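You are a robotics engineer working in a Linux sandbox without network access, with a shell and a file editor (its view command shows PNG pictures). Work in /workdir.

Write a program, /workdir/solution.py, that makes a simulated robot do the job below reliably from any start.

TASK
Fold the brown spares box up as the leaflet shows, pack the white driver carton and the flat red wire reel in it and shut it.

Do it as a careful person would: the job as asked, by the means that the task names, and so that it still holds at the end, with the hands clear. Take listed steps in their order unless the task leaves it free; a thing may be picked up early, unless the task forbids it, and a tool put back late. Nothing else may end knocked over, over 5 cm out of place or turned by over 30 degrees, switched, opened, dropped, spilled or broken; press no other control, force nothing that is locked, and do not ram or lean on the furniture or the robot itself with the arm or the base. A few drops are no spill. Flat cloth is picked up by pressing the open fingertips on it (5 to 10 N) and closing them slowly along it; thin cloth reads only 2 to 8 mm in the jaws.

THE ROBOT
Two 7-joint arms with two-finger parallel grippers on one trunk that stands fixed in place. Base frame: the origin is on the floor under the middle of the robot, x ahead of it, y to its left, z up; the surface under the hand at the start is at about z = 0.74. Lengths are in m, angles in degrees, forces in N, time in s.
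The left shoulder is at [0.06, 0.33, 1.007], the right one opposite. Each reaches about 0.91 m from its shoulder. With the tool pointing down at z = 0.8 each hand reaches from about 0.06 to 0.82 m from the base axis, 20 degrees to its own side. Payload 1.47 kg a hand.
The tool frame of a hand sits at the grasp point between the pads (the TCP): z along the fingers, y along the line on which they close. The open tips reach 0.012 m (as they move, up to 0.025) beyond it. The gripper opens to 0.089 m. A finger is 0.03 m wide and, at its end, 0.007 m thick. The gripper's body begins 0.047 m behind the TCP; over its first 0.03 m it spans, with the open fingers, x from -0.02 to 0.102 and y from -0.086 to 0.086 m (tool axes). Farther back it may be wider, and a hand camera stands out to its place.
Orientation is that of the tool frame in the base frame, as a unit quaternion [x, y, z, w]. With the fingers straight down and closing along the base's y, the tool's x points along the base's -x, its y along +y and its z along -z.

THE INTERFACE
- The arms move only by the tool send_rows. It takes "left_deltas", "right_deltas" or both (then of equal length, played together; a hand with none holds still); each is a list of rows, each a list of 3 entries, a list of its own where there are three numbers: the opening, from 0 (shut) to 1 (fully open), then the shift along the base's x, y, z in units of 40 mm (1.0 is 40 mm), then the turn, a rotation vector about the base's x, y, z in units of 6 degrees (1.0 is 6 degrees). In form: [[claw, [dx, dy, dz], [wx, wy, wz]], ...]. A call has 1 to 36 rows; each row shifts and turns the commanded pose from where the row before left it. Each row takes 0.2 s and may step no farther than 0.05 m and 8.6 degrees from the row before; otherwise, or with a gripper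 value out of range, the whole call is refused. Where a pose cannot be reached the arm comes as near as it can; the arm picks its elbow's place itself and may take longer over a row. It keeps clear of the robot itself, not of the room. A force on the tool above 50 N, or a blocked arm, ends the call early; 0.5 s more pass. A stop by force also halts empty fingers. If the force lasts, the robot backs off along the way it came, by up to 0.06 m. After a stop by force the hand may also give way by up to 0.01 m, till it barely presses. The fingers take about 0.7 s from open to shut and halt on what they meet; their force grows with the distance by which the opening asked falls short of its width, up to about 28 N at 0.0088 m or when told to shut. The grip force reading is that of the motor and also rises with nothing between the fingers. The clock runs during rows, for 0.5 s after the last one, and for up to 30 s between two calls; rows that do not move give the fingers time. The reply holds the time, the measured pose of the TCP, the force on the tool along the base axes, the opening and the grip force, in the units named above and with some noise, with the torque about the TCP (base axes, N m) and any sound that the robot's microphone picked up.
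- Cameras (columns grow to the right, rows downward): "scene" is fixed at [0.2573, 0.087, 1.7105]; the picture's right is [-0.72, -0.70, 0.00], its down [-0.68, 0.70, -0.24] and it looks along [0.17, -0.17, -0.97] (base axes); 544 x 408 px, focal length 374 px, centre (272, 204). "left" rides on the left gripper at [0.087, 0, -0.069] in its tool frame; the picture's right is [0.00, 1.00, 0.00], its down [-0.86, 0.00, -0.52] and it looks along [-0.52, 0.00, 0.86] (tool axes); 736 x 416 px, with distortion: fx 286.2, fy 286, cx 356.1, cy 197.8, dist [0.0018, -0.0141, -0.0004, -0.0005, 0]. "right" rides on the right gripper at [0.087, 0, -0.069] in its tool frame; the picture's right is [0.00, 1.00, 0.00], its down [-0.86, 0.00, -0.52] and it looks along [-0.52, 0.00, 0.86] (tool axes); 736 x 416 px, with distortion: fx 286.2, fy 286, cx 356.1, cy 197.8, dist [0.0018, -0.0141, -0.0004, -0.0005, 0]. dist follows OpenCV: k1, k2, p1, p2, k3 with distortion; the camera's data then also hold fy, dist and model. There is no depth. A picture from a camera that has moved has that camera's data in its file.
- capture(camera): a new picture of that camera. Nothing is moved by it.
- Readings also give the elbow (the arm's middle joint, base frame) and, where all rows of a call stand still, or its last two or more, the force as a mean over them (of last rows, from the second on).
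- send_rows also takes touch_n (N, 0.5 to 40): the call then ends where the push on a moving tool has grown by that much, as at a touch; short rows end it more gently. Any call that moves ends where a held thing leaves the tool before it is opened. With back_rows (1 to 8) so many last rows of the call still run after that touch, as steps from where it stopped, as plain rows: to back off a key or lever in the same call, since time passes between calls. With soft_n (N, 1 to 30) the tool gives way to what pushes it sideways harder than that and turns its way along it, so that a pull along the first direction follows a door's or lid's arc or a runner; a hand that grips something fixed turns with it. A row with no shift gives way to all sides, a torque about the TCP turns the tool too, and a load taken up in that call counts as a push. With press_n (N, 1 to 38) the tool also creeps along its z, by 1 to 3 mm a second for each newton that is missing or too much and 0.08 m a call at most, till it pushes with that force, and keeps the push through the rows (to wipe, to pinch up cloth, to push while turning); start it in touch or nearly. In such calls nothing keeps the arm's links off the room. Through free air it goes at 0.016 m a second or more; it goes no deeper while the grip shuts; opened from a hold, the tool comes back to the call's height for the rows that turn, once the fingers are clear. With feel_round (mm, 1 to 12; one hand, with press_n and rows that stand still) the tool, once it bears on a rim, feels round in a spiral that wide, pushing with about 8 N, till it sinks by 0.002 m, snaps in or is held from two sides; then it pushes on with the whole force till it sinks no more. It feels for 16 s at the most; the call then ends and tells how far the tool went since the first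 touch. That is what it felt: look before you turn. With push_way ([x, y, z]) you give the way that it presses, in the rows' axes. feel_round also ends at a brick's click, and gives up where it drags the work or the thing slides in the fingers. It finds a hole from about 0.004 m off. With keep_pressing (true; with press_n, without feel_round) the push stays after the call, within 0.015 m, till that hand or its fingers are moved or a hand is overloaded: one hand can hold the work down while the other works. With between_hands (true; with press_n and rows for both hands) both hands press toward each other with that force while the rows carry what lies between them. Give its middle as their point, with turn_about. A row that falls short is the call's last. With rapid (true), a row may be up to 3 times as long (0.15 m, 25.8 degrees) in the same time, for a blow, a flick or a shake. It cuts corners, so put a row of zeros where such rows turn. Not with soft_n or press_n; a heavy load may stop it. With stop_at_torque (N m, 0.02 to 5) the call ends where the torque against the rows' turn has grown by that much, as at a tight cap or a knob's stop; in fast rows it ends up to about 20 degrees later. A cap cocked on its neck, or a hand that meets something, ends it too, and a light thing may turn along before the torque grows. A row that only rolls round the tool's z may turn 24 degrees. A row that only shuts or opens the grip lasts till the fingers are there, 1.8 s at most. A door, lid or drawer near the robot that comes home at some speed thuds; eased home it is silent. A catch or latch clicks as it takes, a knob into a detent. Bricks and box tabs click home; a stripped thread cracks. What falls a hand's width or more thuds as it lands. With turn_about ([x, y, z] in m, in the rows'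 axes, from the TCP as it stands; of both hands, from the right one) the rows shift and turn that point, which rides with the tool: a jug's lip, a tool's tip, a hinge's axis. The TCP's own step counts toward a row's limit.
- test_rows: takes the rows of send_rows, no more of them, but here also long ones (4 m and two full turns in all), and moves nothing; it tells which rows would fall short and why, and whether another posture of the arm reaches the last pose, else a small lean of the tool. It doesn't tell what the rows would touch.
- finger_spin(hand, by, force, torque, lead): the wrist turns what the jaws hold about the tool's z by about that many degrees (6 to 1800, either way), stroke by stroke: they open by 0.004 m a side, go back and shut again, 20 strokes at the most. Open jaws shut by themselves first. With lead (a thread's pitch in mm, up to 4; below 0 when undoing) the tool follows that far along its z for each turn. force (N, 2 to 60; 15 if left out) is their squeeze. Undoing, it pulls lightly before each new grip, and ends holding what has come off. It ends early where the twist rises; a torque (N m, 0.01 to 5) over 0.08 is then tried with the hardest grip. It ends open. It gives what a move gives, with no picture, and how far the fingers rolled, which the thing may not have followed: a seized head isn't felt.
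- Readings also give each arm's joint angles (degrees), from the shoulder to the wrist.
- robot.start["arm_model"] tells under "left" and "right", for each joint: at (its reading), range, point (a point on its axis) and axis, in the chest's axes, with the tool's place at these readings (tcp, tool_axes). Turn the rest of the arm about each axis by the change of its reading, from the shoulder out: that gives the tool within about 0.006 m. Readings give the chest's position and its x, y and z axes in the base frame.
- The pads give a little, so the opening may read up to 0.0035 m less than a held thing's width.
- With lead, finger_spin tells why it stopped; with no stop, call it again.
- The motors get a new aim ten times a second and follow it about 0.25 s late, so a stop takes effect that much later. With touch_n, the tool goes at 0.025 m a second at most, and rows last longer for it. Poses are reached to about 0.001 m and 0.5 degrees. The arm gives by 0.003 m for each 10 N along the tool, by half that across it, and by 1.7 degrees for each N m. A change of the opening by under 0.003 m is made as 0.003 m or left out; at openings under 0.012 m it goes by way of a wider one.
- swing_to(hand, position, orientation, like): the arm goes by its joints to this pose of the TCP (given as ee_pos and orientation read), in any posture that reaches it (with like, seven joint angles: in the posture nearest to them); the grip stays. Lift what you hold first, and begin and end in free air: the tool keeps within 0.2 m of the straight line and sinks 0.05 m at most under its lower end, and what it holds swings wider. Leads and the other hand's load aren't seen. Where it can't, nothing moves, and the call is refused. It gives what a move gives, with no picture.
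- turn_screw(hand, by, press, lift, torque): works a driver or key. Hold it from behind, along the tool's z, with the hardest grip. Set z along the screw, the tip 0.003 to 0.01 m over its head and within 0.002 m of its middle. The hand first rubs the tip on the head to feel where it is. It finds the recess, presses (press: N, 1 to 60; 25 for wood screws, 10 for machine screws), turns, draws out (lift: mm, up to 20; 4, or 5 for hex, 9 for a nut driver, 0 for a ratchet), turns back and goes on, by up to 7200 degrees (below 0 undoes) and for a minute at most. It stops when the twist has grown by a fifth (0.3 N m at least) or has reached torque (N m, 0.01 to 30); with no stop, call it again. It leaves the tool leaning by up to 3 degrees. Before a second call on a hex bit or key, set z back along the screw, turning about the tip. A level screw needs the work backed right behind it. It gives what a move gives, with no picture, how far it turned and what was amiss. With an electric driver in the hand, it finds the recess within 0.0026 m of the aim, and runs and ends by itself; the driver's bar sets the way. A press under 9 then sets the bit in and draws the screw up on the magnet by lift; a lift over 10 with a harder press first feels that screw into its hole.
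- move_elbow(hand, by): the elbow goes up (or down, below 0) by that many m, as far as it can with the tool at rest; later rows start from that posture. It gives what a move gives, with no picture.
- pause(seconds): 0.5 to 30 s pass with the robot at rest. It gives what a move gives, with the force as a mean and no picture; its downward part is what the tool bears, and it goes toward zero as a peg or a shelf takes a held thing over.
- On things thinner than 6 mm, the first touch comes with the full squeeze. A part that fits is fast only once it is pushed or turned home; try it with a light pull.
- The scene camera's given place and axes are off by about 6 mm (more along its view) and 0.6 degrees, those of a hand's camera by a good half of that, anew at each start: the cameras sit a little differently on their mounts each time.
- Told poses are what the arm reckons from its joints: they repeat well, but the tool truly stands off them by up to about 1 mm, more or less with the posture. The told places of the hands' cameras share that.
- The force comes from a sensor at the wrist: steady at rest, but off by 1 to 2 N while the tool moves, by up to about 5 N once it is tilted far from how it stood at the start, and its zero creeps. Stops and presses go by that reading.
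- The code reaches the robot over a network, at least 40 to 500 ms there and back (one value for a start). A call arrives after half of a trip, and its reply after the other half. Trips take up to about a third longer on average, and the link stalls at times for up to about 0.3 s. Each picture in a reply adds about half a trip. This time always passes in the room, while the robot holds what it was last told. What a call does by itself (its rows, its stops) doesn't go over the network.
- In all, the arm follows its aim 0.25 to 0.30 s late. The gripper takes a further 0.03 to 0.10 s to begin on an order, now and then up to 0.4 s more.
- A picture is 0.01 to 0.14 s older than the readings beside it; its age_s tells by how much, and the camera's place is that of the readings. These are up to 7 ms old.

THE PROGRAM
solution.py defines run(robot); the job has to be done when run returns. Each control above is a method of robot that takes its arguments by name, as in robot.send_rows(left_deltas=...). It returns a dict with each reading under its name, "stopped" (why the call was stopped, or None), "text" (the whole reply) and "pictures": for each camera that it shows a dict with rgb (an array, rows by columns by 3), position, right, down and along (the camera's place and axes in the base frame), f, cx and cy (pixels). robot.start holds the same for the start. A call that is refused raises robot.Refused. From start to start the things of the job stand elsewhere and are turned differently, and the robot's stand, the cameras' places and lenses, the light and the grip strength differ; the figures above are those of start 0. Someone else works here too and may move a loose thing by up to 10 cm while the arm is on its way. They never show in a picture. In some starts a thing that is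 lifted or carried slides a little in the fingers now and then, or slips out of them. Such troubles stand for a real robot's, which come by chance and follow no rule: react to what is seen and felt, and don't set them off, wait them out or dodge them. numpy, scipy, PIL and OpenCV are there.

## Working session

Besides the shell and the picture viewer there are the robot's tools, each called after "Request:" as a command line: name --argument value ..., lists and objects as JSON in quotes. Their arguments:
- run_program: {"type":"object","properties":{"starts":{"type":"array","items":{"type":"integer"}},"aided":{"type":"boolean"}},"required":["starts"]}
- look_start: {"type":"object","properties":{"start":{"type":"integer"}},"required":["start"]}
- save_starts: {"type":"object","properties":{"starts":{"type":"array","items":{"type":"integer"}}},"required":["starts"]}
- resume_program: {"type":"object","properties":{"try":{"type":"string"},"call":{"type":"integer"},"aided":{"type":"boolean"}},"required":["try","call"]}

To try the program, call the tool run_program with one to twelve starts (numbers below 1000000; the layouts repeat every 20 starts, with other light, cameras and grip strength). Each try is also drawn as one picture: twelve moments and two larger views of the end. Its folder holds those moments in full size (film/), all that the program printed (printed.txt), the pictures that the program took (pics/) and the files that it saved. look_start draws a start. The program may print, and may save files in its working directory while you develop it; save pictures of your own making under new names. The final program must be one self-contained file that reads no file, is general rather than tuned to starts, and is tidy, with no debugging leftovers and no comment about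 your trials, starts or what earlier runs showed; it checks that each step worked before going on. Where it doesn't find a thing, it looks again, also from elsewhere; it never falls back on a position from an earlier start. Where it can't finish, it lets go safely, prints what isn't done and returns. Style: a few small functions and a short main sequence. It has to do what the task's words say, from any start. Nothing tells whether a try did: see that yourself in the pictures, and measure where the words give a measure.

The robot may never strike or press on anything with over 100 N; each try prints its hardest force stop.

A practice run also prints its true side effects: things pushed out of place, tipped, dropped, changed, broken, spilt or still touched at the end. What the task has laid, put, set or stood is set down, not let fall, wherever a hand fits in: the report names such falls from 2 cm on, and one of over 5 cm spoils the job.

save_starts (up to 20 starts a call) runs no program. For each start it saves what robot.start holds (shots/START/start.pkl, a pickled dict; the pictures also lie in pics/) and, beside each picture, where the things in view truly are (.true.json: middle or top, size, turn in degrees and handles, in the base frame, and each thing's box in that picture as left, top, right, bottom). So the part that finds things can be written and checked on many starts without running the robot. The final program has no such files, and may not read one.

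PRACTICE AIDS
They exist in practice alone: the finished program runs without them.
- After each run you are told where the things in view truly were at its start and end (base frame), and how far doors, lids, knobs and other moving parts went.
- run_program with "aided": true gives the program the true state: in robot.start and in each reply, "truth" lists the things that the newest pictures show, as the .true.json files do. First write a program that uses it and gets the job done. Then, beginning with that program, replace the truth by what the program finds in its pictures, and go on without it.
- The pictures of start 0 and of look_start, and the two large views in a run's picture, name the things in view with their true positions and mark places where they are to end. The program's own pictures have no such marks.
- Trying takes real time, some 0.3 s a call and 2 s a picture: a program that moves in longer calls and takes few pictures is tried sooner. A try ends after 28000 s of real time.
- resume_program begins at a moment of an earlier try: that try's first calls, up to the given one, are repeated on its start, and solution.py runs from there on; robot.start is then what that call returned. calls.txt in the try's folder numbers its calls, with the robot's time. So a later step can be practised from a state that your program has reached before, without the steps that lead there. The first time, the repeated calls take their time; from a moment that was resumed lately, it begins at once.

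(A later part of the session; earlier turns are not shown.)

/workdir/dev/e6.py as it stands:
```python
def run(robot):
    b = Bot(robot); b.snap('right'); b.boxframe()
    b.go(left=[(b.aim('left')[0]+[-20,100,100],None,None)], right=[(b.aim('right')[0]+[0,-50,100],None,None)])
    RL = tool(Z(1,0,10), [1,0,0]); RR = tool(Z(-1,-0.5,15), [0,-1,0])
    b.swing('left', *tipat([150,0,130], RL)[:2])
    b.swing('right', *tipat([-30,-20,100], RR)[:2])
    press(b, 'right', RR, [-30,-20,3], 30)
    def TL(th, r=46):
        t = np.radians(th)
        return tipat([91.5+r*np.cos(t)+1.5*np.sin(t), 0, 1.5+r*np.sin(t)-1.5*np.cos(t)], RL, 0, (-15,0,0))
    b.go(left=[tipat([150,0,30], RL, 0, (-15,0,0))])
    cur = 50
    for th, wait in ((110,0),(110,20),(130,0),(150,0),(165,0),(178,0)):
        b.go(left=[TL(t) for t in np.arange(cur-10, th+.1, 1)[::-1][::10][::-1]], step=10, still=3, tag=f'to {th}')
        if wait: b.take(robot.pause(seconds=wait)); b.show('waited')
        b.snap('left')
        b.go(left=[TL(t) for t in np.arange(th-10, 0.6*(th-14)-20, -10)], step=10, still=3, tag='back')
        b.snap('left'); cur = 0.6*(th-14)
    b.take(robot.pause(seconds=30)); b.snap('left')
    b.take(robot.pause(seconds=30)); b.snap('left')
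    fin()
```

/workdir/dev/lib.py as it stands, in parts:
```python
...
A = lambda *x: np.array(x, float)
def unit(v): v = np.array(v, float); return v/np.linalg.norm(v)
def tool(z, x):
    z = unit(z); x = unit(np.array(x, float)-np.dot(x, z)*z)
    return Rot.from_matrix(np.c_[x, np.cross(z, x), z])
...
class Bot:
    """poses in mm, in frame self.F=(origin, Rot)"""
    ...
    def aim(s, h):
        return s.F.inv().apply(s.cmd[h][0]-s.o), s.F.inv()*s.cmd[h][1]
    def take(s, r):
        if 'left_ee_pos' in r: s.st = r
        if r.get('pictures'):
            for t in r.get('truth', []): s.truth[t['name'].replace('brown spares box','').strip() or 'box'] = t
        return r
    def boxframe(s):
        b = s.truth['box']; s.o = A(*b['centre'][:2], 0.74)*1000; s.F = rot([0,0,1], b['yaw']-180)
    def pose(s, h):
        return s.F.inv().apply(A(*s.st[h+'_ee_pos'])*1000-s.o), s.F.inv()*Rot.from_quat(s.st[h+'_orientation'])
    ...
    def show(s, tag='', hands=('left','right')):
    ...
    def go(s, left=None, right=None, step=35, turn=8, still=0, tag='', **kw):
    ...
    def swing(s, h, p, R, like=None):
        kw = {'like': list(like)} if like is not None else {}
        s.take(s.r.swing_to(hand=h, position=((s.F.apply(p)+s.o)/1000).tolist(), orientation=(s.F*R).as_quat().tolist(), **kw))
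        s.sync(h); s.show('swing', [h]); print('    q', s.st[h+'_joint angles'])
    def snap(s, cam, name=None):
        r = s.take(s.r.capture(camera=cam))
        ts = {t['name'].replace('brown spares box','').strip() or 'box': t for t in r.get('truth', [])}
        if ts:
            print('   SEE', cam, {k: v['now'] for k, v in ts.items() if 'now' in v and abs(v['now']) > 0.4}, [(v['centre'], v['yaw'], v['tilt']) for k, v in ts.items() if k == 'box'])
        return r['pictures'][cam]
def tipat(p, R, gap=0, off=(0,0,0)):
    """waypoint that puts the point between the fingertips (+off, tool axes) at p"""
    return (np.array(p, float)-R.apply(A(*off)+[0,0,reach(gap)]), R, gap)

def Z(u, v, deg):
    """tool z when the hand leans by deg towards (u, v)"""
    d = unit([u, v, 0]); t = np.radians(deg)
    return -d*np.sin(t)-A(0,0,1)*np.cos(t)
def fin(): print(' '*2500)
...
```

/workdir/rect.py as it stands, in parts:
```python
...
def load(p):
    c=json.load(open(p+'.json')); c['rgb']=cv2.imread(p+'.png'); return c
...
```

```bash
cd /workdir; cat kin.py; python3 - <<'E'
import pickle
s=pickle.load(open('shots/0/start.pkl','rb'))
print(s.keys())
for h in ('left','right'):
    m=s['arm_model'][h]
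    print(h, {k:v for k,v in m.items() if k!='joints'})
    for j in m['joints']: print(j)
E
python3 - <<'E'
import re
s=open('/workdir/dev/e6.py').read()
s=s.replace("b.swing('left', *tipat([150,0,130], RL)[:2])","b.go(left=[tipat([150,50,160], tool(Z(1,0,0),[0,-1,0])), tipat([150,0,130], RL)])")
s=s.replace("b.swing('right', *tipat([-30,-20,100], RR)[:2])","b.go(right=[tipat([-100,-20,130], tool(Z(1,0,0),[0,1,0])), tipat([-60,-20,100], RR)])")
s=s.replace("RR = tool(Z(-1,-0.5,15), [0,-1,0])","RR = tool(Z(-1,0,15), [0,1,0])")
open('/workdir/dev/e6.py','w').write(s)
E
./mk e6
```

```text
import numpy as np, pickle
from scipy.spatial.transform import Rotation as Rot
S0=pickle.load(open('/workdir/shots/0/start.pkl','rb'))
def fk(h,q,S=S0):
    m=S['arm_model'][h]; P=np.array(m['point'])+S['chest position']; X=np.array(m['axis']); X/=np.linalg.norm(X,axis=1)[:,None]
    tcp=np.array(m['tcp'])+S['chest position']; R=Rot.from_matrix(np.array(m['tool_axes']).T)
    P=np.vstack([P,tcp])
    for i in range(7):
        r=Rot.from_rotvec(X[i]*np.radians(q[i]-m['at'][i]))
        P[i+1:]=r.apply(P[i+1:]-P[i])+P[i]; X[i+1:]=r.apply(X[i+1:]) if i<6 else X[i+1:]; R=r*R
    return P,X,R
def jac(h,q,at=None):
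    P,X,R=fk(h,q); at=P[7] if at is None else at
    return np.vstack([np.cross(X,at-P[:7]).T,X.T])
if __name__=='__main__':
    np.set_printoptions(precision=3,suppress=True,linewidth=200)
    for h in ('left','right'):
        P,X,R=fk(h,np.zeros(7)); print(h); print(np.c_[P[:7],X],P[7]); print(R.as_matrix())
dict_keys(['stopped', 'text', 'time_s', 'left_ee_pos', 'left_orientation', 'left_ft_force', 'left_ft_torque', 'left_opening', 'left_gripper_force', 'left_joint angles', 'left_elbow', 'right_ee_pos', 'right_orientation', 'right_ft_force', 'right_ft_torque', 'right_opening', 'right_gripper_force', 'right_joint angles', 'right_elbow', 'chest position', 'chest axes', 'pictures', 'arm_model'])
left {'at': [105.12, -34.21, -76.3, 118.83, -34.57, 73.67, -137.34], 'range': [[-175.0, 175.0], [-116.0, 118.0], [-175.0, 175.0], [-3.0, 181.0], [-175.0, 175.0], [-95.0, 178.0], [-175.0, 175.0]], 'point': [[0.06, 0.33, 0.0], [0.06, 0.33, 0.0], [0.103, 0.489, 0.2423], [0.1495, 0.4658, 0.2493], [0.4345, 0.2637, 0.2138], [0.4345, 0.2637, 0.2138], [0.4902, 0.2122, 0.1167]], 'axis': [[0.0, 0.0, -1.0], [0.9654, -0.2609, 0.0], [-0.1467, -0.5428, -0.827], [0.4383, 0.7138, -0.5463], [-0.7061, 0.6495, 0.2822], [0.6765, 0.7365, -0.0023], [0.0023, 0.001, 1.0]], 'slides': [False, False, False, False, False, False, False], 'tcp': [0.4899, 0.212, -0.0331], 'tool_axes': [[-1.0, -0.0017, 0.0023], [-0.0017, 1.0, -0.001], [-0.0023, -0.001, -1.0]]}Traceback (most recent call last):
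  File "<stdin>", line 7, in <module>
KeyError: 'joints'
```

Request:
resume_program --try "016_start0" --call 29 --aided true

```text
start 0: the program ran to its end; ended at 202 s after 39 calls; force stops 0; side effects: spares box is still touched; picture: runs/018_start0/film.png
truly, at the start (base frame, m): brown spares box middle [0.463, -0.128, 0.741], turned 169.0 degrees; white driver carton middle [0.403, 0.142, 0.748], turned -105.0 degrees; brown spares box inside top [0.462, -0.13, 0.743], turned 169.0 degrees; flat red wire reel middle [0.507, 0.115, 0.748], turned -106.0 degrees; blue workshop t-shirt middle [0.628, 0.308, 0.784], its own corners (two of the hem, then the upper outer ends) [[0.722, 0.316, 0.744], [0.618, 0.289, 0.742], [0.708, 0.437, 0.752], [0.697, 0.248, 0.741]], the middle of its top edge [0.517, 0.34, 0.744], 12% lying open; brown spares box inner wall middle [0.495, 0.034, 0.741], turned to -0.0 degrees (shut 90.0, open 0.0); brown spares box wall top middle [0.489, 0.005, 0.741], turned to -0.0 degrees (shut 90.0, open 0.0); brown spares box back wall middle [0.443, -0.23, 0.741], turned to -0.0 degrees (shut 90.0, open 0.0); brown spares box right back ear middle [0.326, -0.206, 0.741], turned to 0.0 degrees (shut 90.0, open 0.0); brown spares box lid middle [0.423, -0.327, 0.741], turned to 0.0 degrees (shut 90.0, open 0.0); brown spares box front wall middle [0.483, -0.026, 0.741], turned to -0.0 degrees (shut 90.0, open 0.0); brown spares box right lid wing middle [0.317, -0.31, 0.741], turned to 0.0 degrees (shut 90.0, open 0.0); brown spares box right front ear middle [0.366, -0.004, 0.741], turned to -0.0 degrees (shut 90.0, open 0.0); brown spares box right side middle [0.346, -0.105, 0.741], turned to -0.0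 degrees (shut 90.0, open 0.0); brown spares box left back ear middle [0.56, -0.252, 0.741], turned to 0.0 degrees (shut 90.0, open 0.0); brown spares box left lid wing middle [0.529, -0.352, 0.741], turned to 0.0 degrees (shut 90.0, open 0.0)
truly, at the end (base frame, m): brown spares box middle [0.414, -0.128, 0.741], turned 177.0 degrees; white driver carton middle [0.403, 0.142, 0.748], turned -105.0 degrees; brown spares box inside top [0.414, -0.13, 0.743], turned 177.0 degrees; flat red wire reel middle [0.507, 0.115, 0.748], turned -106.0 degrees; brown spares box left side middle [0.505, -0.133, 0.769], turned to 91.0 degrees (shut 90.0, open 0.0); brown spares box right side middle [0.295, -0.123, 0.742], turned to 0.2 degrees (shut 90.0, open 0.0); brown spares box back wall middle [0.409, -0.232, 0.741], turned to 0.1 degrees (shut 90.0, open 0.0); brown spares box left back ear middle [0.519, -0.23, 0.769], turned to -38.4 degrees (shut 90.0, open 0.0); brown spares box left front ear middle [0.528, -0.037, 0.769], turned to -38.4 degrees (shut 90.0, open 0.0); brown spares box right back ear middle [0.29, -0.225, 0.742], turned to 0.5 degrees (shut 90.0, open 0.0); brown spares box front wall middle [0.419, -0.024, 0.742], turned to 0.0 degrees (shut 90.0, open 0.0); brown spares box right front ear middle [0.3, -0.02, 0.742], turned to -0.0 degrees (shut 90.0, open 0.0); brown spares box wall top middle [0.421, 0.007, 0.742], turned to -0.0 degrees (shut 90.0, open 0.0); brown spares box lid middle [0.405, -0.331, 0.742], turned to -0.1 degrees (shut 90.0, open 0.0); brown spares box inner wall middle [0.422, 0.037, 0.742], turned to -0.0 degrees (shut 90.0, open 0.0); brown spares box right lid wing middle [0.297, -0.33, 0.742], turned to 0.0 degrees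 (shut 90.0, open 0.0)
truly, parts that move: brown spares box inner wall turns from 90 (shut) to 0 (open) degrees: -0 at the start, -0 to -0 on the way, -0 at the end; brown spares box wall top turns from 90 (shut) to 0 (open) degrees: -0 at the start, -0 to -0 on the way, -0 at the end; brown spares box back wall turns from 90 (shut) to 0 (open) degrees: -0 at the start, -0 to 0.1 on the way, 0.1 at the end; brown spares box right back ear turns from 90 (shut) to 0 (open) degrees: 0 at the start, 0 to 0.6 on the way, 0.5 at the end; brown spares box lid turns from 90 (shut) to 0 (open) degrees: 0 at the start, -0.1 to 0 on the way, -0.1 at the end; brown spares box front wall turns from 90 (shut) to 0 (open) degrees: -0 at the start, -0 to -0 on the way, 0 at the end; brown spares box right lid wing turns from 90 (shut) to 0 (open) degrees: 0 at the start, 0 to 0 on the way, 0 at the end; brown spares box right front ear turns from 90 (shut) to 0 (open) degrees: -0 at the start, -0 to -0 on the way, -0 at the end
```

```bash
cd /workdir; ./last 60 230
```

```text
runs/018_start0
   SEE right {'left side': 50.2, 'left back ear': -0.7, 'right back ear': 0.6, 'left lid wing': 1.3} [([0.413, -0.129, 0.741], 177.0, 0)]
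[52.3]  | l tip[165.   96.3 161.2] F[0.1 0.1 0.4] g0.0 | r tip[-173.6  -33.8  160.2] F[-0.3 -0.  -0.1] g0.0
[57.4]  | l tip[150.   16.4 139.5] F[-0.1  0.2 -0.1] g0.0 <<left hand out of reach, approached as far as the arm can: row 21 (row 21: the arm is stretched; short by 0.004 m and 4.0 degrees)
[61.2]  | r tip[-60.9 -19.5 101.4] F[ 0.  -0.1 -0.2] g0.0
[62.7]  | r tip[-30.8 -18.7  16.2] F[-0.1  0.2 -0.2] g0.0
[65.3]  | r tip[-30.9 -18.9   4.4] F[-0.3  0.4  0.8] g0.0 STOP stopped in row 9 (right hand): the force on the tool changed by as much as was asked; the 
[67.4]  | r tip[-30.7 -18.5   3. ] F[-10.9  -6.5  34.5] g0.0
[68.9]  | r tip[-30.6 -18.4   3.1] F[-6.9 -2.6 27.6] g0.0
[70.3]  | r tip[-30.5 -18.4   3.1] F[-5.1 -2.7 28.4] g0.0
[72.0]  | l tip[155.3   9.7  82.8] F[0.3 0.1 0.2] g0.0 | r tip[-30.5 -18.4   3.1] F[-5.1 -2.5 28.4] g0.0 <<left hand out of reach, approached as far as the arm can: row 3 (row 3: the arm is stretched; short by 0.029 m and 7.0 degr
[76.0] to 110 | l tip[92.8  0.8 42.9] F[ 3.1 -0.1 -0.4] g0.0 | r tip[-30.4 -18.4   3.1] F[-4.9 -2.6 28.4] g0.0
   SEE left {'left side': 109.7, 'left back ear': -0.7, 'right back ear': 0.6} [([0.414, -0.129, 0.741], 177.0, 0)]
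[79.5] back | l tip[141.8   0.1  27. ] F[ 0.1 -0.2  0.1] g0.0 | r tip[-30.4 -18.3   3.1] F[-4.8 -2.5 28.1] g0.0
   SEE left {'left side': 58.2, 'left back ear': -0.7, 'right back ear': 0.6} [([0.414, -0.129, 0.741], 177.0, 0)]
[83.0] to 110 | l tip[93.   0.8 42.9] F[ 2.8  0.1 -0.4] g0.0 | r tip[-30.3 -18.3   3.1] F[-4.7 -2.4 28.1] g0.0
[103.8] waited | l tip[92.8  0.9 42.8] F[ 2.5  0.2 -0.2] g0.0 | r tip[-30.2 -18.2   3.2] F[-4.3 -2.  27.6] g0.0
   SEE left {'left side': 109.9, 'left back ear': -0.7, 'right back ear': 0.6} [([0.414, -0.128, 0.741], 177.0, 0)]
[107.3] back | l tip[142.4   0.4  27.1] F[-0.1 -0.1  0.1] g0.0 | r tip[-30.2 -18.2   3.2] F[-3.3 -1.  26.4] g0.0
   SEE left {'left side': 64.5, 'left back ear': -0.7, 'right back ear': 0.6} [([0.414, -0.128, 0.741], 177.0, 0)]
[111.1] to 130 | l tip[78.7  0.  36.1] F[2.2 0.7 0.9] g0.0 | r tip[-30.2 -18.2   3.2] F[-3.3 -1.  26.4] g0.0
   SEE left {'left side': 129.3, 'left back ear': -0.7, 'right back ear': 0.6} [([0.414, -0.128, 0.741], 177.0, 0)]
[114.7] back | l tip[137.3   0.4  33.1] F[-0.2 -0.2  0.1] g0.0 | r tip[-30.2 -18.2   3.2] F[-3.1 -1.  26.3] g0.0
   SEE left {'left side': 71.4, 'left back ear': -0.7, 'right back ear': 0.6} [([0.414, -0.128, 0.741], 177.0, 0)]
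[118.8] to 150 | l tip[71.8  0.3 28.5] F[6.  1.1 6.6] g0.0 | r tip[-30.1 -18.2   3.2] F[-3.1 -1.  26.2] g0.0
   SEE left {'left side': 141.9, 'left back ear': -14.7, 'left front ear': -14.7, 'right back ear': 0.6} [([0.414, -0.128, 0.741], 177.0, 0)]
[122.5] back | l tip[122.8   0.7  41.4] F[-0.1 -0.1  0.2] g0.0 | r tip[-30.1 -18.2   3.2] F[-3.1 -1.  26.2] g0.0
   SEE left {'left side': 79.0, 'left back ear': -1.9, 'left front ear': -1.9, 'right back ear': 0.6} [([0.414, -0.128, 0.741], 177.0, 0)]
[126.5] to 165 | l tip[68.4  0.5 24.1] F[ 4.6  4.4 16.9] g0.0 | r tip[-30.1 -18.2   3.2] F[-2.6 -1.  25.5] g0.0
   SEE left {'left side': 149.1, 'left back ear': -34.6, 'left front ear': -34.7, 'right back ear': 0.6, 'left lid wing': 1.2} [([0.414, -0.128, 0.741], 177.0, 0)]
[130.3] back | l tip[118.5   0.2  42.4] F[-0.1 -0.1  0.2] g0.0 | r tip[-30.1 -18.2   3.2] F[-2.9 -0.9 26.1] g0.0
   SEE left {'left side': 84.8, 'left back ear': -20.3, 'left front ear': -20.3, 'right back ear': 0.6} [([0.414, -0.128, 0.741], 177.0, 0)]
[134.5] to 178 | l tip[64.3 -0.4 14.6] F[ 0.7  5.8 20.1] g0.0 | r tip[-30.1 -18.2   3.2] F[-2.2 -1.  25.2] g0.0
   SEE left {'left side': 160.8, 'left back ear': -77.0, 'left front ear': -77.0, 'right back ear': 0.5, 'left lid wing': 1.2} [([0.414, -0.128, 0.741], 177.0, 0)]
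[138.3] back | l tip[109.3   0.8  44. ] F[-0.1 -0.1  0.2] g0.0 | r tip[-30.1 -18.2   3.2] F[-2.8 -1.  26. ] g0.0
   SEE left {'left side': 91.0, 'left back ear': -38.4, 'left front ear': -38.5, 'right back ear': 0.5} [([0.414, -0.128, 0.741], 177.0, 0)]
   SEE left {'left side': 91.0, 'left back ear': -38.4, 'left front ear': -38.4, 'right back ear': 0.5} [([0.414, -0.128, 0.741], 177.0, 0)]
   SEE left {'left side': 91.0, 'left back ear': -38.4, 'left front ear': -38.4, 'right back ear': 0.5} [([0.414, -0.128, 0.741], 177.0, 0)]
```

```bash
cd /workdir; cat > tmp/lay.py <<'E'
import json,glob,numpy as np
for s in range(20):
    T={}
    for f in glob.glob(f'shots/{s}/pics/*.true.json'):
        t=json.load(open(f))
        for x in (t if isinstance(t,list) else t.get('things',t)): T[x['name']]=x
    b=T['brown spares box']; c=np.array(b['centre'][:2])*1000; a=np.radians((b['yaw']-180+180)%360-180)
    F=np.array([[np.cos(a),np.sin(a)],[-np.sin(a),np.cos(a)]])
    o=f"{s:2d} box {c.round()} yaw {np.degrees(a):4.0f} "
    for n,k in (('box leaflet','leaf'),('white driver carton','cart'),('flat red wire reel','reel')):
        if n in T:
            p=np.array(T[n]['centre'][:2])*1000
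            o+=f"| {k} {p.round()} uv{(F@(p-c)).round()} y{T[n]['yaw']:.0f} " if k!='leaf' else f"| {k} {p.round()} y{T[n]['yaw']+90:.0f} "
        else: o+=f'| {k} ? '
    print(o)
    print('      ',[(n,[round(v*1000) for v in x.get('centre',[0,0])[:2]]) for n,x in T.items() if 'spares' not in n and n not in('box leaflet','white driver carton','flat red wire reel')])
E
python3 tmp/lay.py
```

```text
 0 box [ 463. -128.] yaw  -11 | leaf ? | cart [403. 142.] uv[-110.  254.] y-105 | reel [507. 115.] uv[ -3. 247.] y-106 
       [('blue workshop t-shirt', [628, 308])]
 1 box [ 452. -155.] yaw   -5 | leaf ? | cart [385. 108.] uv[-90. 256.] y44 | reel [510.  82.] uv[ 37. 241.] y-85 
       [('blue workshop t-shirt', [628, 308])]
 2 box [ 468. -173.] yaw   -6 | leaf ? | cart [354. 113.] uv[-143.  273.] y61 | reel [468. 126.] uv[-31. 297.] y-73 
       [('blue workshop t-shirt', [628, 358])]
 3 box [ 410. -131.] yaw    1 | leaf ? | cart [314. 166.] uv[-91. 299.] y118 | reel [443. 146.] uv[ 38. 276.] y-95 
       [('blue workshop t-shirt', [578, 358])]
 4 box [ 458. -166.] yaw    8 | leaf [ 724. -130.] y15 | cart [400. 123.] uv[-17. 294.] y112 | reel [503.  99.] uv[ 81. 256.] y-79 
       []
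 5 box [ 400. -166.] yaw    3 | leaf ? | cart [301.  95.] uv[-85. 266.] y130 | reel [426. 161.] uv[ 43. 325.] y-89 
       [('blue workshop t-shirt', [578, 358])]
 6 box [ 413. -108.] yaw  -20 | leaf ? | cart [335. 160.] uv[-165.  225.] y133 | reel [447. 158.] uv[-59. 262.] y-82 
       []
 7 box [ 408. -169.] yaw  -16 | leaf [ 675. -111.] y3 | cart [329. 162.] uv[-167.  296.] y166 | reel [417. 160.] uv[-82. 319.] y-88 
       [('blue workshop t-shirt', [578, 358])]
 8 box [ 418. -163.] yaw   12 | leaf [ 679. -114.] y10 | cart [311. 187.] uv[-32. 365.] y74 | reel [412. 136.] uv[ 56. 294.] y-71 
       []
 9 box [ 452. -196.] yaw    6 | leaf ? | cart [394. 100.] uv[-27. 300.] y-145 | reel [510.  74.] uv[ 86. 262.] y-86 
       []
10 box [415. -68.] yaw   -3 | leaf [682. -64.] y-10 | cart [332. 226.] uv[-98. 289.] y-3 | reel [435. 183.] uv[  7. 252.] y-95 
       []
11 box [ 402. -114.] yaw  -25 | leaf [ 669. -181.] y-6 | cart [301. 177.] uv[-215.  221.] y-15 | reel [415. 142.] uv[-96. 238.] y-90 
       [('blue workshop t-shirt', [578, 358])]
12 box [456. -31.] yaw   -7 | leaf [740. -61.] y-4 | cart [394. 244.] uv[-95. 265.] y-33 | reel [518. 226.] uv[ 30. 263.] y-86 
       [('blue workshop t-shirt', [628, 407])]
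13 box [ 410. -175.] yaw  -13 | leaf ? | cart [315. 125.] uv[-160.  271.] y111 | reel [452. 123.] uv[-26. 300.] y-112 
       []
14 box [ 413. -205.] yaw  -18 | leaf ? | cart [363. 183.] uv[-167.  354.] y-96 | reel [469. 170.] uv[-63. 374.] y-57 
       []
15 box [404. -36.] yaw   -2 | leaf [680. -31.] y-5 | cart [330. 243.] uv[-84. 276.] y-169 | reel [469. 222.] uv[ 56. 260.] y-81 
       []
16 box [ 401. -145.] yaw    1 | leaf [ 666. -143.] y4 | cart [335. 154.] uv[-61. 300.] y113 | reel [421. 117.] uv[ 25. 262.] y-83 
       [('blue workshop t-shirt', [578, 358])]
17 box [ 452. -237.] yaw  -11 | leaf [ 712. -221.] y2 | cart [363.  65.] uv[-145.  279.] y68 | reel [462. 123.] uv[-59. 355.] y-73 
       []
18 box [ 410. -123.] yaw   11 | leaf [681.  11.] y5 | cart [347. 224.] uv[  4. 353.] y172 | reel [437. 189.] uv[ 86. 301.] y-99 
       []
19 box [ 534. -297.] yaw   25 | leaf ? | cart [414.  83.] uv[ 52. 395.] y142 | reel [543.  41.] uv[151. 303.] y-101 
       []
```

```bash
cd /workdir; cat dev/e4.py; for r in 013 014; do echo == $r; grep -v -e '^#LOG' -e '^ *$' runs/${r}_start0/printed.txt | cut -c1-170 | tail -32; done
```

```text
def run(robot):
    b = Bot(robot); b.o = A(0,0,740)
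    for h, spots in (('left', [([560,-100],Z(0,1,0),[-1,0,0]), ([450,-50],Z(0,1,30),[-1,0,0]), ([300,50],Z(0,1,10),[0,1,0])]), ('right', [([300,-100],Z(0,1,0),[1,0,0]), ([450,-150],Z(0,-1,25),[1,0,0]), ([560,-200],Z(-1,0,20),[0,-1,0])])):
        for xy, z, x in spots:
            R = tool(z, x)
            b.swing(h, *tipat([*xy,120], R)[:2])
            b.go(**{h:[tipat([*xy,20], R)]}, still=2)
            b.go(**{h:[tipat([*xy,-5], R)]}, step=2, touch_n=4)
            p = b.aim(h)[0]; print('#NEW')
            for d in ([0,0,-2],[0,0,-9],[2,0,-9],[-3,0,-9],[0,2,-9],[0,-2,-9],[0,0,-9],[0,0,-4]):
                b.go(**{h:[(p+d, None, None)]}, step=3, still=3)
            print('#NEW')
            b.go(**{h:[tipat([*xy,120], R)]})
        b.go(**{h:[([350,300 if h=='left' else -300,250], None, None)]})
    fin()
== 013
[21.5]  | r tip[-121.9   -9.5   11.5] F[-0.3 -0.1 -0.1] g59.8
[24.3]  | l tip[19.8 20.6  7. ] F[-0.9 -0.1 25.8] g0.0
[26.4]  | l tip[19.8 20.6  7. ] F[-0.8 -0.2 25.8] g0.0 | r tip[-120.3  -10.1    2.7] F[-1.1 -1.2  4.1] g60.5
[28.3] push -145.0 | l tip[19.8 20.6  7. ] F[-0.7 -0.2 25.6] g0.0 | r tip[-116.5   -9.8    2.5] F[-3.5 -0.7  4.6] g60.9
[29.9] push -143.0 | l tip[19.9 20.6  7. ] F[-0.6 -0.3 25.5] g0.0 | r tip[-116.1   -9.9    2.3] F[-6.3 -1.8  7.5] g61.2
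[31.6] push -141.0 | l tip[19.9 20.6  7. ] F[-0.4 -0.3 25.4] g0.0 | r tip[-115.4   -9.8    1.8] F[-10.3  -0.9   8.6] g61.9
[33.3] push -139.0 | l tip[20.  20.7  7. ] F[-0.2 -0.4 25.2] g0.0 | r tip[-115.   -10.     1.9] F[-13.7  -1.9   9.8] g62.9
[35.1] lift 15 | l tip[21.3 22.   7.8] F[-0.3  0.9  2.1] g0.0 | r tip[-114.1   -9.9    4.6] F[-0.4 -0.1  0.4] g59.8 STOP stopped in row 3 (right hand): the held thing lef
Traceback (most recent call last):
  File "solution.py", line 126, in run
    b.snap('right'); M(b.truth['right side']['now'])
                       ~~~~~~~^^^^^^^^^^^^^^
KeyError: 'right side'
== 014
[21.7]  | r tip[-175.5  -10.    30.2] F[-0.8 -0.2  0.4] g0.0
[25.3]  | r tip[-167.2  -10.1   10.5] F[-0.2 -0.  -0.2] g0.0
[28.3]  | l tip[19.9 20.7  7.1] F[-1.2  0.2 25.3] g0.0
[30.4]  | l tip[19.9 20.7  7.1] F[-1.1  0.2 25.3] g0.0 | r tip[-165.5  -10.2    0.4] F[-1.5 -2.9  5.2] g0.0
[32.2] push -145.0 | l tip[20.  20.7  7.1] F[-0.9  0.1 25.1] g0.0 | r tip[-161.6   -9.9    0.2] F[-4.3 -1.3  5.5] g0.0
[33.9] push -143.0 | l tip[20.  20.7  7.1] F[-0.7 -0.  24.9] g0.0 | r tip[-161.6  -10.     0.2] F[-9.3 -1.6  8.3] g0.0
[35.6] push -141.0 | l tip[20.1 20.7  7.1] F[-0.4 -0.1 24.6] g0.0 | r tip[-161.6   -9.9    0.3] F[-13.6  -3.5  14.2] g0.0
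[37.9] lift 15 | l tip[20.5 20.7  7. ] F[ 0.3 -0.4 24.3] g0.0 | r tip[-159.2  -10.7   12.5] F[-8.6 -0.6 -1.4] g0.0
   SEE right {'right side': 13.0} [([0.464, -0.129, 0.741], 169.0, 0)]
     tangential 3.3 radial 8.1
[40.6] lift 30 | l tip[20.8 20.8  7. ] F[ 0.6 -0.5 24.4] g0.0 | r tip[-149.7  -10.4   27.5] F[-0.2 -0.2  0. ] g0.0
   SEE right {'right side': 1.6} [([0.465, -0.129, 0.741], 169.0, 0)]
     tangential -0.0 radial 0.2
[43.2] lift 45 | l tip[20.8 20.8  7. ] F[ 0.6 -0.4 24.4] g0.0 | r tip[-142.    -9.9   39.1] F[-0.4 -0.3 -0.3] g0.0
   SEE right {'right side': 1.6} [([0.465, -0.129, 0.741], 169.0, 0)]
     tangential 0.3 radial 0.4
[45.7] lift 60 | l tip[20.8 20.8  7. ] F[ 0.7 -0.5 24.4] g0.0 | r tip[-131.4   -9.8   47.8] F[-0.2 -0.  -0.1] g0.0
   SEE right {'right side': 1.7} [([0.465, -0.129, 0.741], 169.0, 0)]
     tangential 0.1 radial 0.2
[50.1]  | l tip[20.8 20.8  7. ] F[ 0.7 -0.5 24.4] g0.0 | r tip[-175.1  -10.    54.8] F[-0.3 -0.  -0.3] g0.0
   SEE right {'right side': 1.7} [([0.465, -0.129, 0.741], 169.0, 0)]
   SEE right {'right side': 1.7} [([0.465, -0.129, 0.741], 169.0, 0)]
```

```bash
cd /workdir; cat > dev/e7.py <<'E'
def hold(b, h, R, p, n=35, way=None):
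    b.go(**{h: [tipat([p[0],p[1],p[2]+12], R)]})
    b.go(**{h: [tipat([p[0],p[1],p[2]-8], R)]}, step=2, touch_n=4)
    b.go(**{h: [(None,None,None)]}, still=8, press_n=n, keep_pressing=True, push_way=b.F.apply(unit(way if way is not None else [0,0,-1])).tolist(), tag='hold')
def pry(b, h, e, n, r, H, top, sign=-1):
    n = unit([*n,0]); e = A(*e,0); R = tool([0,0,-1], sign*n); off = (-15*sign,0,0)
    b.go(**{h: [tipat(e+n*6+[0,0,40], R, 0, off), tipat(e+n*6+[0,0,8], R, 0, off)]})
    b.go(**{h: [tipat(e+n*6+[0,0,-6], R, 0, off)]}, step=2, touch_n=4)
    way = b.F.apply(-n).tolist()
    b.go(**{h: [(None,None,None)]}, still=10, press_n=H, push_way=way, tag='bite')
    b.show('  both')
    p0 = b.aim(h)[0]
    th = np.radians(np.linspace(0, top, 16)[1:])
    b.go(**{h: [(p0-n*r*(1-np.cos(t))+[0,0,r*np.sin(t)], None, None) for t in th]}, press_n=H, push_way=way, tag='lift')
    b.show('  both'); b.snap(h)
    b.go(**{h: [(p0+n*10+[0,0,30], None, None)]}, step=8)
    b.snap(h)
def run(robot):
    b = Bot(robot); b.boxframe()
    RL = tool(Z(0,1,30), [-1,0,0])
    b.swing('left', *tipat([0,40,100], RL)[:2])
    b.swing('right', *tipat([-170,-20,100], tool([0,0,-1],[1,0,0]))[:2])
    hold(b, 'left', RL, [-20,30,7], 35, [-0.3,0,-1])
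    pry(b, 'right', (-146.5,-10), (-1,0), 55, 14, 45)
    fin()
E
./mk e7
```

```text
(no output)
```

Request:
run_program --starts '[0]' --aided true

```text
start 0: the program ran to its end; ended at 27 s after 12 calls; force stops 0; side effects: spares box is still touched; picture: runs/019_start0/film.png
truly, at the start (base frame, m): brown spares box middle [0.463, -0.128, 0.741], turned 169.0 degrees; white driver carton middle [0.403, 0.142, 0.748], turned -105.0 degrees; brown spares box inside top [0.462, -0.13, 0.743], turned 169.0 degrees; flat red wire reel middle [0.507, 0.115, 0.748], turned -106.0 degrees; blue workshop t-shirt middle [0.628, 0.308, 0.784], its own corners (two of the hem, then the upper outer ends) [[0.722, 0.316, 0.744], [0.618, 0.289, 0.742], [0.708, 0.437, 0.752], [0.697, 0.248, 0.741]], the middle of its top edge [0.517, 0.34, 0.744], 12% lying open; brown spares box inner wall middle [0.495, 0.034, 0.741], turned to -0.0 degrees (shut 90.0, open 0.0); brown spares box wall top middle [0.489, 0.005, 0.741], turned to -0.0 degrees (shut 90.0, open 0.0); brown spares box back wall middle [0.443, -0.23, 0.741], turned to -0.0 degrees (shut 90.0, open 0.0); brown spares box right back ear middle [0.326, -0.206, 0.741], turned to 0.0 degrees (shut 90.0, open 0.0); brown spares box lid middle [0.423, -0.327, 0.741], turned to 0.0 degrees (shut 90.0, open 0.0); brown spares box front wall middle [0.483, -0.026, 0.741], turned to -0.0 degrees (shut 90.0, open 0.0); brown spares box right lid wing middle [0.317, -0.31, 0.741], turned to 0.0 degrees (shut 90.0, open 0.0); brown spares box right front ear middle [0.366, -0.004, 0.741], turned to -0.0 degrees (shut 90.0, open 0.0); brown spares box right side middle [0.346, -0.105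, 0.741], turned to -0.0 degrees (shut 90.0, open 0.0); brown spares box left back ear middle [0.56, -0.252, 0.741], turned to 0.0 degrees (shut 90.0, open 0.0); brown spares box left lid wing middle [0.529, -0.352, 0.741], turned to 0.0 degrees (shut 90.0, open 0.0)
truly, at the end (base frame, m): brown spares box middle [0.464, -0.13, 0.741], turned 169.0 degrees; white driver carton middle [0.403, 0.142, 0.748], turned -105.0 degrees; brown spares box inside top [0.464, -0.132, 0.743], turned 169.0 degrees; flat red wire reel middle [0.507, 0.115, 0.748], turned -106.0 degrees; brown spares box right side middle [0.349, -0.108, 0.75], turned to 17.6 degrees (shut 90.0, open 0.0); brown spares box front wall middle [0.484, -0.028, 0.741], turned to 0.0 degrees (shut 90.0, open 0.0); brown spares box wall top middle [0.489, 0.003, 0.742], turned to -0.0 degrees (shut 90.0, open 0.0); brown spares box right front ear middle [0.368, -0.008, 0.75], turned to 0.0 degrees (shut 90.0, open 0.0); brown spares box right back ear middle [0.33, -0.209, 0.75], turned to 0.0 degrees (shut 90.0, open 0.0); brown spares box inner wall middle [0.495, 0.033, 0.742], turned to -0.0 degrees (shut 90.0, open 0.0); brown spares box left side middle [0.582, -0.152, 0.741], turned to 0.0 degrees (shut 90.0, open 0.0); brown spares box back wall middle [0.445, -0.233, 0.741], turned to 0.1 degrees (shut 90.0, open 0.0); brown spares box left front ear middle [0.6, -0.051, 0.742], turned to 0.0 degrees (shut 90.0, open 0.0); brown spares box left back ear middle [0.563, -0.253, 0.742], turned to 0.0 degrees (shut 90.0, open 0.0); brown spares box right lid wing middle [0.32, -0.313, 0.742], turned to 0.0 degrees (shut 90.0, open 0.0); brown spares box lid middle [0.427, -0.33, 0.742], turned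 to -0.0 degrees (shut 90.0, open 0.0)
truly, parts that move: brown spares box inner wall turns from 90 (shut) to 0 (open) degrees: -0 at the start, -0 to -0 on the way, -0 at the end; brown spares box wall top turns from 90 (shut) to 0 (open) degrees: -0 at the start, -0 to -0 on the way, -0 at the end; brown spares box back wall turns from 90 (shut) to 0 (open) degrees: -0 at the start, -0 to 0.1 on the way, 0.1 at the end; brown spares box right back ear turns from 90 (shut) to 0 (open) degrees: 0 at the start, 0 to 0 on the way, 0 at the end; brown spares box lid turns from 90 (shut) to 0 (open) degrees: 0 at the start, 0 to 0 on the way, -0 at the end; brown spares box front wall turns from 90 (shut) to 0 (open) degrees: -0 at the start, -0 to -0 on the way, 0 at the end; brown spares box right lid wing turns from 90 (shut) to 0 (open) degrees: 0 at the start, 0 to 0 on the way, 0 at the end; brown spares box right front ear turns from 90 (shut) to 0 (open) degrees: -0 at the start, -0 to -0 on the way, 0 at the end
```

```bash
cd /workdir; ./last 60 230
```

```text
runs/019_start0
[2.0] swing | l tip[  0.3  45.6 110.2] F[-0.1  0.4  0.1] g88.7
    q [155.2, -50.4, -109.7, 113.8, -33.0, 35.8, -134.7]
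[6.4] swing | r tip[-170.4  -19.7  112.2] F[-0.3 -0.1  0. ] g88.7
    q [-4.8, -30.6, 48.8, 154.7, 29.6, 50.6, 31.0]
[7.9]  | l tip[-20.1  30.9  18.6] F[-0.3  0.6  0.1] g0.0
[10.8]  | l tip[-19.9  30.7   4.8] F[-0.4  0.2  0.7] g0.0 STOP stopped in row 10 (left hand): the force on the tool changed by as much as was asked; the 
[13.5] hold | l tip[-19.3  30.    3. ] F[-1.6  8.3 28.9] g0.0
[15.2]  | r tip[-168.3   -9.8    8.5] F[0.1 0.2 0. ] g0.0
[17.4]  | r tip[-167.6   -9.7    0.5] F[-0.1 -0.   0.2] g0.0 STOP stopped in row 7 (right hand): the force on the tool changed by as much as was asked; the 
[20.4] bite | r tip[-161.7  -10.3    0.4] F[-12.8  -3.7  11.5] g0.0
[20.4]   both | l tip[-19.   29.8   3. ] F[-0.5  9.  35.8] g0.0 | r tip[-161.7  -10.3    0.4] F[-12.8  -3.7  11.5] g0.0
[24.3] lift | r tip[-146.   -12.    38.1] F[-10.9  -3.2   4.2] g0.0
[24.3]   both | l tip[-17.7  28.7   2.7] F[ 2.1  5.8 34. ] g0.0 | r tip[-146.   -12.    38.1] F[-10.9  -3.2   4.2] g0.0
   SEE right {'right side': 43.2} [([0.464, -0.13, 0.741], 169.0, 0)]
[26.6]  | r tip[-166.6   -8.1   29. ] F[-0.2 -0.   0. ] g0.0
   SEE right {'right side': 17.6} [([0.464, -0.13, 0.741], 169.0, 0)]
```

```bash
cd /workdir; cat > dev/p.py <<'E'
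DOWN = A(0,0,-1)
def up(b, h, dz=60, d=(0,0)):
    b.go(**{h: [(b.aim(h)[0]+[*d,dz], None, None)]})
def hold(b, h, R, p, n=35, way=None):
    b.go(**{h: [tipat([p[0],p[1],100], R), tipat([p[0],p[1],16], R)]})
    b.go(**{h: [tipat([p[0],p[1],-2], R)]}, step=2, touch_n=4)
    b.go(**{h: [(None,None,None)]}, still=8, press_n=n, keep_pressing=True, push_way=b.F.apply(unit(way if way is not None else [0,0,-1])).tolist(), tag='hold')
def pry(b, h, e, n, r, H, top, sign=-1):
    n = unit([*n,0]); e = A(*e,0); R = tool([0,0,-1], sign*n); off = (-15*sign,0,0)
    b.go(**{h: [tipat(e+n*6+[0,0,80], R, 0, off), tipat(e+n*6+[0,0,8], R, 0, off)]})
    b.go(**{h: [tipat(e+n*6+[0,0,-6], R, 0, off)]}, step=2, touch_n=4)
    way = b.F.apply(-n).tolist()
    b.go(**{h: [(None,None,None)]}, still=10, press_n=H, push_way=way, tag='bite')
    p0 = b.aim(h)[0]; q = b.pose(h)[0]
    th = np.radians(np.linspace(0, top, 16)[1:])
    b.go(**{h: [(p0-n*r*(1-np.cos(t))+[0,0,r*np.sin(t)], None, None) for t in th]}, press_n=H, push_way=way, tag='lift')
    b.snap(h)
    b.go(**{h: [(q+n*8+[0,0,r*np.sin(th[-1])*0.8], None, None)]}, step=10)
    b.snap(h)
def fold(b, h, hinge, n, L, a0, a1, wait=0, sign=-1, lap=11):
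    n = unit([*n,0]); c = A(*hinge,1.5); R = tool([0,0,-1], sign*n); off = (-15*sign,0,0)
    def at(a):
        t = np.radians(a); s, k = np.sin(t), np.cos(t)
        if a < 90: return tipat(c+n*(L*k+1.5*s-2*k)+[0,0,max(2, L*s-lap-12*k)], R, 0, off)
        return tipat(c+n*((L-lap)*k+1.5*s)+[0,0,(L-lap)*s-1.5*k], R, 0, off)
    b.go(**{h: [tipat(c+n*(L+7)+[0,0,3], R, 0, off)]})
    b.go(**{h: [at(a) for a in np.linspace(a0, a1, int((a1-a0)/8)+1)]}, step=8, still=3, tag='folded')
    if wait: b.take(b.r.pause(seconds=wait))
    b.snap(h)
    b.go(**{h: [at(a) for a in np.arange(a1-15, 89, -15)]+[tipat(c+n*30+[0,0,L-lap], R, 0, off), tipat(c+n*30+[0,0,100], R, 0, off)]}, step=15, still=3, tag='free')
    b.snap(h)
def ear(b, h, su, sv, sign, a1=168, z=14, r=38, wait=3):
    R = tool(DOWN, [sign,0,0]); c = A(su*93, sv*73, z)
    def at(a):
        t = np.radians(a); d = A(-su*np.sin(t), sv*np.cos(t), 0); n = A(-su*np.cos(t), -sv*np.sin(t), 0)
        s = max(15*abs(n[0])+6*abs(n[1]), 8*abs(n[0])+13*abs(n[1]))
        return c+r*d-n*(1.5+s)
    p = at(0)+[su*22,0,0]
    b.go(**{h: [tipat([*p[:2],100], R), tipat(p, R)]})
    b.go(**{h: [tipat(at(a), R) for a in np.linspace(0, a1, 15)]}, step=12, still=3, tag='ear')
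    if wait: b.take(b.r.pause(seconds=wait))
    b.snap(h)
    b.go(**{h: [tipat(at(a), R) for a in np.arange(a1-20, 60, -20)]+[tipat(at(65)+[0,0,90], R)]}, step=20, still=3, tag='free')
    b.snap(h)
E
cat > dev/e8.py <<'E'
def run(robot):
    b = Bot(robot); b.boxframe()
    RL = tool(Z(0,1,30), [-1,0,0])
    b.swing('left', *tipat([0,40,100], RL)[:2])
    b.swing('right', *tipat([-170,-20,100], tool([0,0,-1],[1,0,0]))[:2])
    hold(b, 'left', RL, [0,40], 35, [-0.3,0,-1])
    pry(b, 'right', (-146.5,-10), (-1,0), 55, 14, 50)
    fold(b, 'right', (-91.5,-10), (-1,0), 55, 20, 138, 10)
    up(b, 'left', 100, (0,60))
    b.snap('right'); b.boxframe()
    # take the near side and square the blank
    R = tool(DOWN, [0,1,0])
    b.go(right=[tipat([-99,-10,100], R, 50), tipat([-99,-10,15], R, 50)])
    b.go(right=[tipat([-93,-10,15], R, 0)], still=4, tag='pinch')
    b.snap('right')
    b.o = A(425,-120,740); b.F = Rot.identity()
    b.go(right=[tipat([-91.5,-10,15], R, 0)], step=10, turn=3, still=2, tag='moved')
    b.snap('right')
    b.go(right=[(None,None,50)], still=3); up(b, 'right', 90)
    b.snap('right'); b.boxframe()
    b.go(right=[tipat([100,-60,110], tool(DOWN,[-1,0,0]))])
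    hold(b, 'left', RL, [0,40], 35)
    pry(b, 'right', (146.5,-10), (1,0), 55, 14, 50)
    fold(b, 'right', (91.5,-10), (1,0), 55, 20, 138, 10)
    ear(b, 'right', 1, -1, -1)
    ear(b, 'right', -1, -1, -1)
    fin()
E
./mk p e8
```

```text
(no output)
```

Request:
run_program --starts '[0]' --aided true

```text
start 0: the program ran to its end; ended at 144 s after 57 calls; force stops 0; side effects: spares box is still touched; picture: runs/020_start0/film.png
truly, at the start (base frame, m): brown spares box middle [0.463, -0.128, 0.741], turned 169.0 degrees; white driver carton middle [0.403, 0.142, 0.748], turned -105.0 degrees; brown spares box inside top [0.462, -0.13, 0.743], turned 169.0 degrees; flat red wire reel middle [0.507, 0.115, 0.748], turned -106.0 degrees; blue workshop t-shirt middle [0.628, 0.308, 0.784], its own corners (two of the hem, then the upper outer ends) [[0.722, 0.316, 0.744], [0.618, 0.289, 0.742], [0.708, 0.437, 0.752], [0.697, 0.248, 0.741]], the middle of its top edge [0.517, 0.34, 0.744], 12% lying open; brown spares box inner wall middle [0.495, 0.034, 0.741], turned to -0.0 degrees (shut 90.0, open 0.0); brown spares box wall top middle [0.489, 0.005, 0.741], turned to -0.0 degrees (shut 90.0, open 0.0); brown spares box back wall middle [0.443, -0.23, 0.741], turned to -0.0 degrees (shut 90.0, open 0.0); brown spares box right back ear middle [0.326, -0.206, 0.741], turned to 0.0 degrees (shut 90.0, open 0.0); brown spares box lid middle [0.423, -0.327, 0.741], turned to 0.0 degrees (shut 90.0, open 0.0); brown spares box front wall middle [0.483, -0.026, 0.741], turned to -0.0 degrees (shut 90.0, open 0.0); brown spares box right lid wing middle [0.317, -0.31, 0.741], turned to 0.0 degrees (shut 90.0, open 0.0); brown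 spares box right front ear middle [0.366, -0.004, 0.741], turned to -0.0 degrees (shut 90.0, open 0.0); brown spares box right side middle [0.346, -0.105, 0.741], turned to -0.0 degrees (shut 90.0, open 0.0); brown spares box left back ear middle [0.56, -0.252, 0.741], turned to 0.0 degrees (shut 90.0, open 0.0); brown spares box left lid wing middle [0.529, -0.352, 0.741], turned to 0.0 degrees (shut 90.0, open 0.0)
truly, at the end (base frame, m): brown spares box middle [0.462, -0.095, 0.741], turned -171.0 degrees; white driver carton middle [0.404, 0.145, 0.748], turned -103.0 degrees; brown spares box inside top [0.462, -0.097, 0.743], turned -171.0 degrees; flat red wire reel middle [0.511, 0.133, 0.748], turned -101.0 degrees; brown spares box front wall middle [0.445, 0.008, 0.742], turned to 0.4 degrees (shut 90.0, open 0.0); brown spares box right side middle [0.367, -0.111, 0.769], turned to 80.5 degrees (shut 90.0, open 0.0); brown spares box right back ear middle [0.391, -0.21, 0.77], turned to 14.5 degrees (shut 90.0, open 0.0); brown spares box right front ear middle [0.35, -0.01, 0.769], turned to -1.1 degrees (shut 90.0, open 0.0); brown spares box wall top middle [0.44, 0.038, 0.742], turned to -0.1 degrees (shut 90.0, open 0.0); brown spares box left side middle [0.559, -0.08, 0.768], turned to 76.6 degrees (shut 90.0, open 0.0); brown spares box left back ear middle [0.542, -0.153, 0.775], turned to 96.4 degrees (shut 90.0, open 0.0); brown spares box inner wall middle [0.436, 0.068, 0.742], turned to -0.0 degrees (shut 90.0, open 0.0); brown spares box back wall middle [0.479, -0.198, 0.741], turned to 0.1 degrees (shut 90.0, open 0.0); brown spares box left front ear middle [0.543, 0.022, 0.768], turned to -0.8 degrees (shut 90.0, open 0.0); brown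 spares box right lid wing middle [0.388, -0.317, 0.742], turned to 0.3 degrees (shut 90.0, open 0.0); brown spares box lid middle [0.494, -0.296, 0.742], turned to -0.1 degrees (shut 90.0, open 0.0)
truly, parts that move: brown spares box inner wall turns from 90 (shut) to 0 (open) degrees: -0 at the start, -0 to -0 on the way, -0 at the end; brown spares box wall top turns from 90 (shut) to 0 (open) degrees: -0 at the start, -0.1 to -0 on the way, -0.1 at the end; brown spares box back wall turns from 90 (shut) to 0 (open) degrees: -0 at the start, -0.1 to 0.1 on the way, 0.1 at the end; brown spares box right back ear turns from 90 (shut) to 0 (open) degrees: 0 at the start, -2.5 to 18.8 on the way, 14.5 at the end; brown spares box lid turns from 90 (shut) to 0 (open) degrees: 0 at the start, -0.1 to 0 on the way, -0.1 at the end; brown spares box front wall turns from 90 (shut) to 0 (open) degrees: -0 at the start, -0 to 0.7 on the way, 0.4 at the end; brown spares box right lid wing turns from 90 (shut) to 0 (open) degrees: 0 at the start, 0 to 0.3 on the way, 0.3 at the end; brown spares box right front ear turns from 90 (shut) to 0 (open) degrees: -0 at the start, -2.5 to -0 on the way, -1.1 at the end
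```

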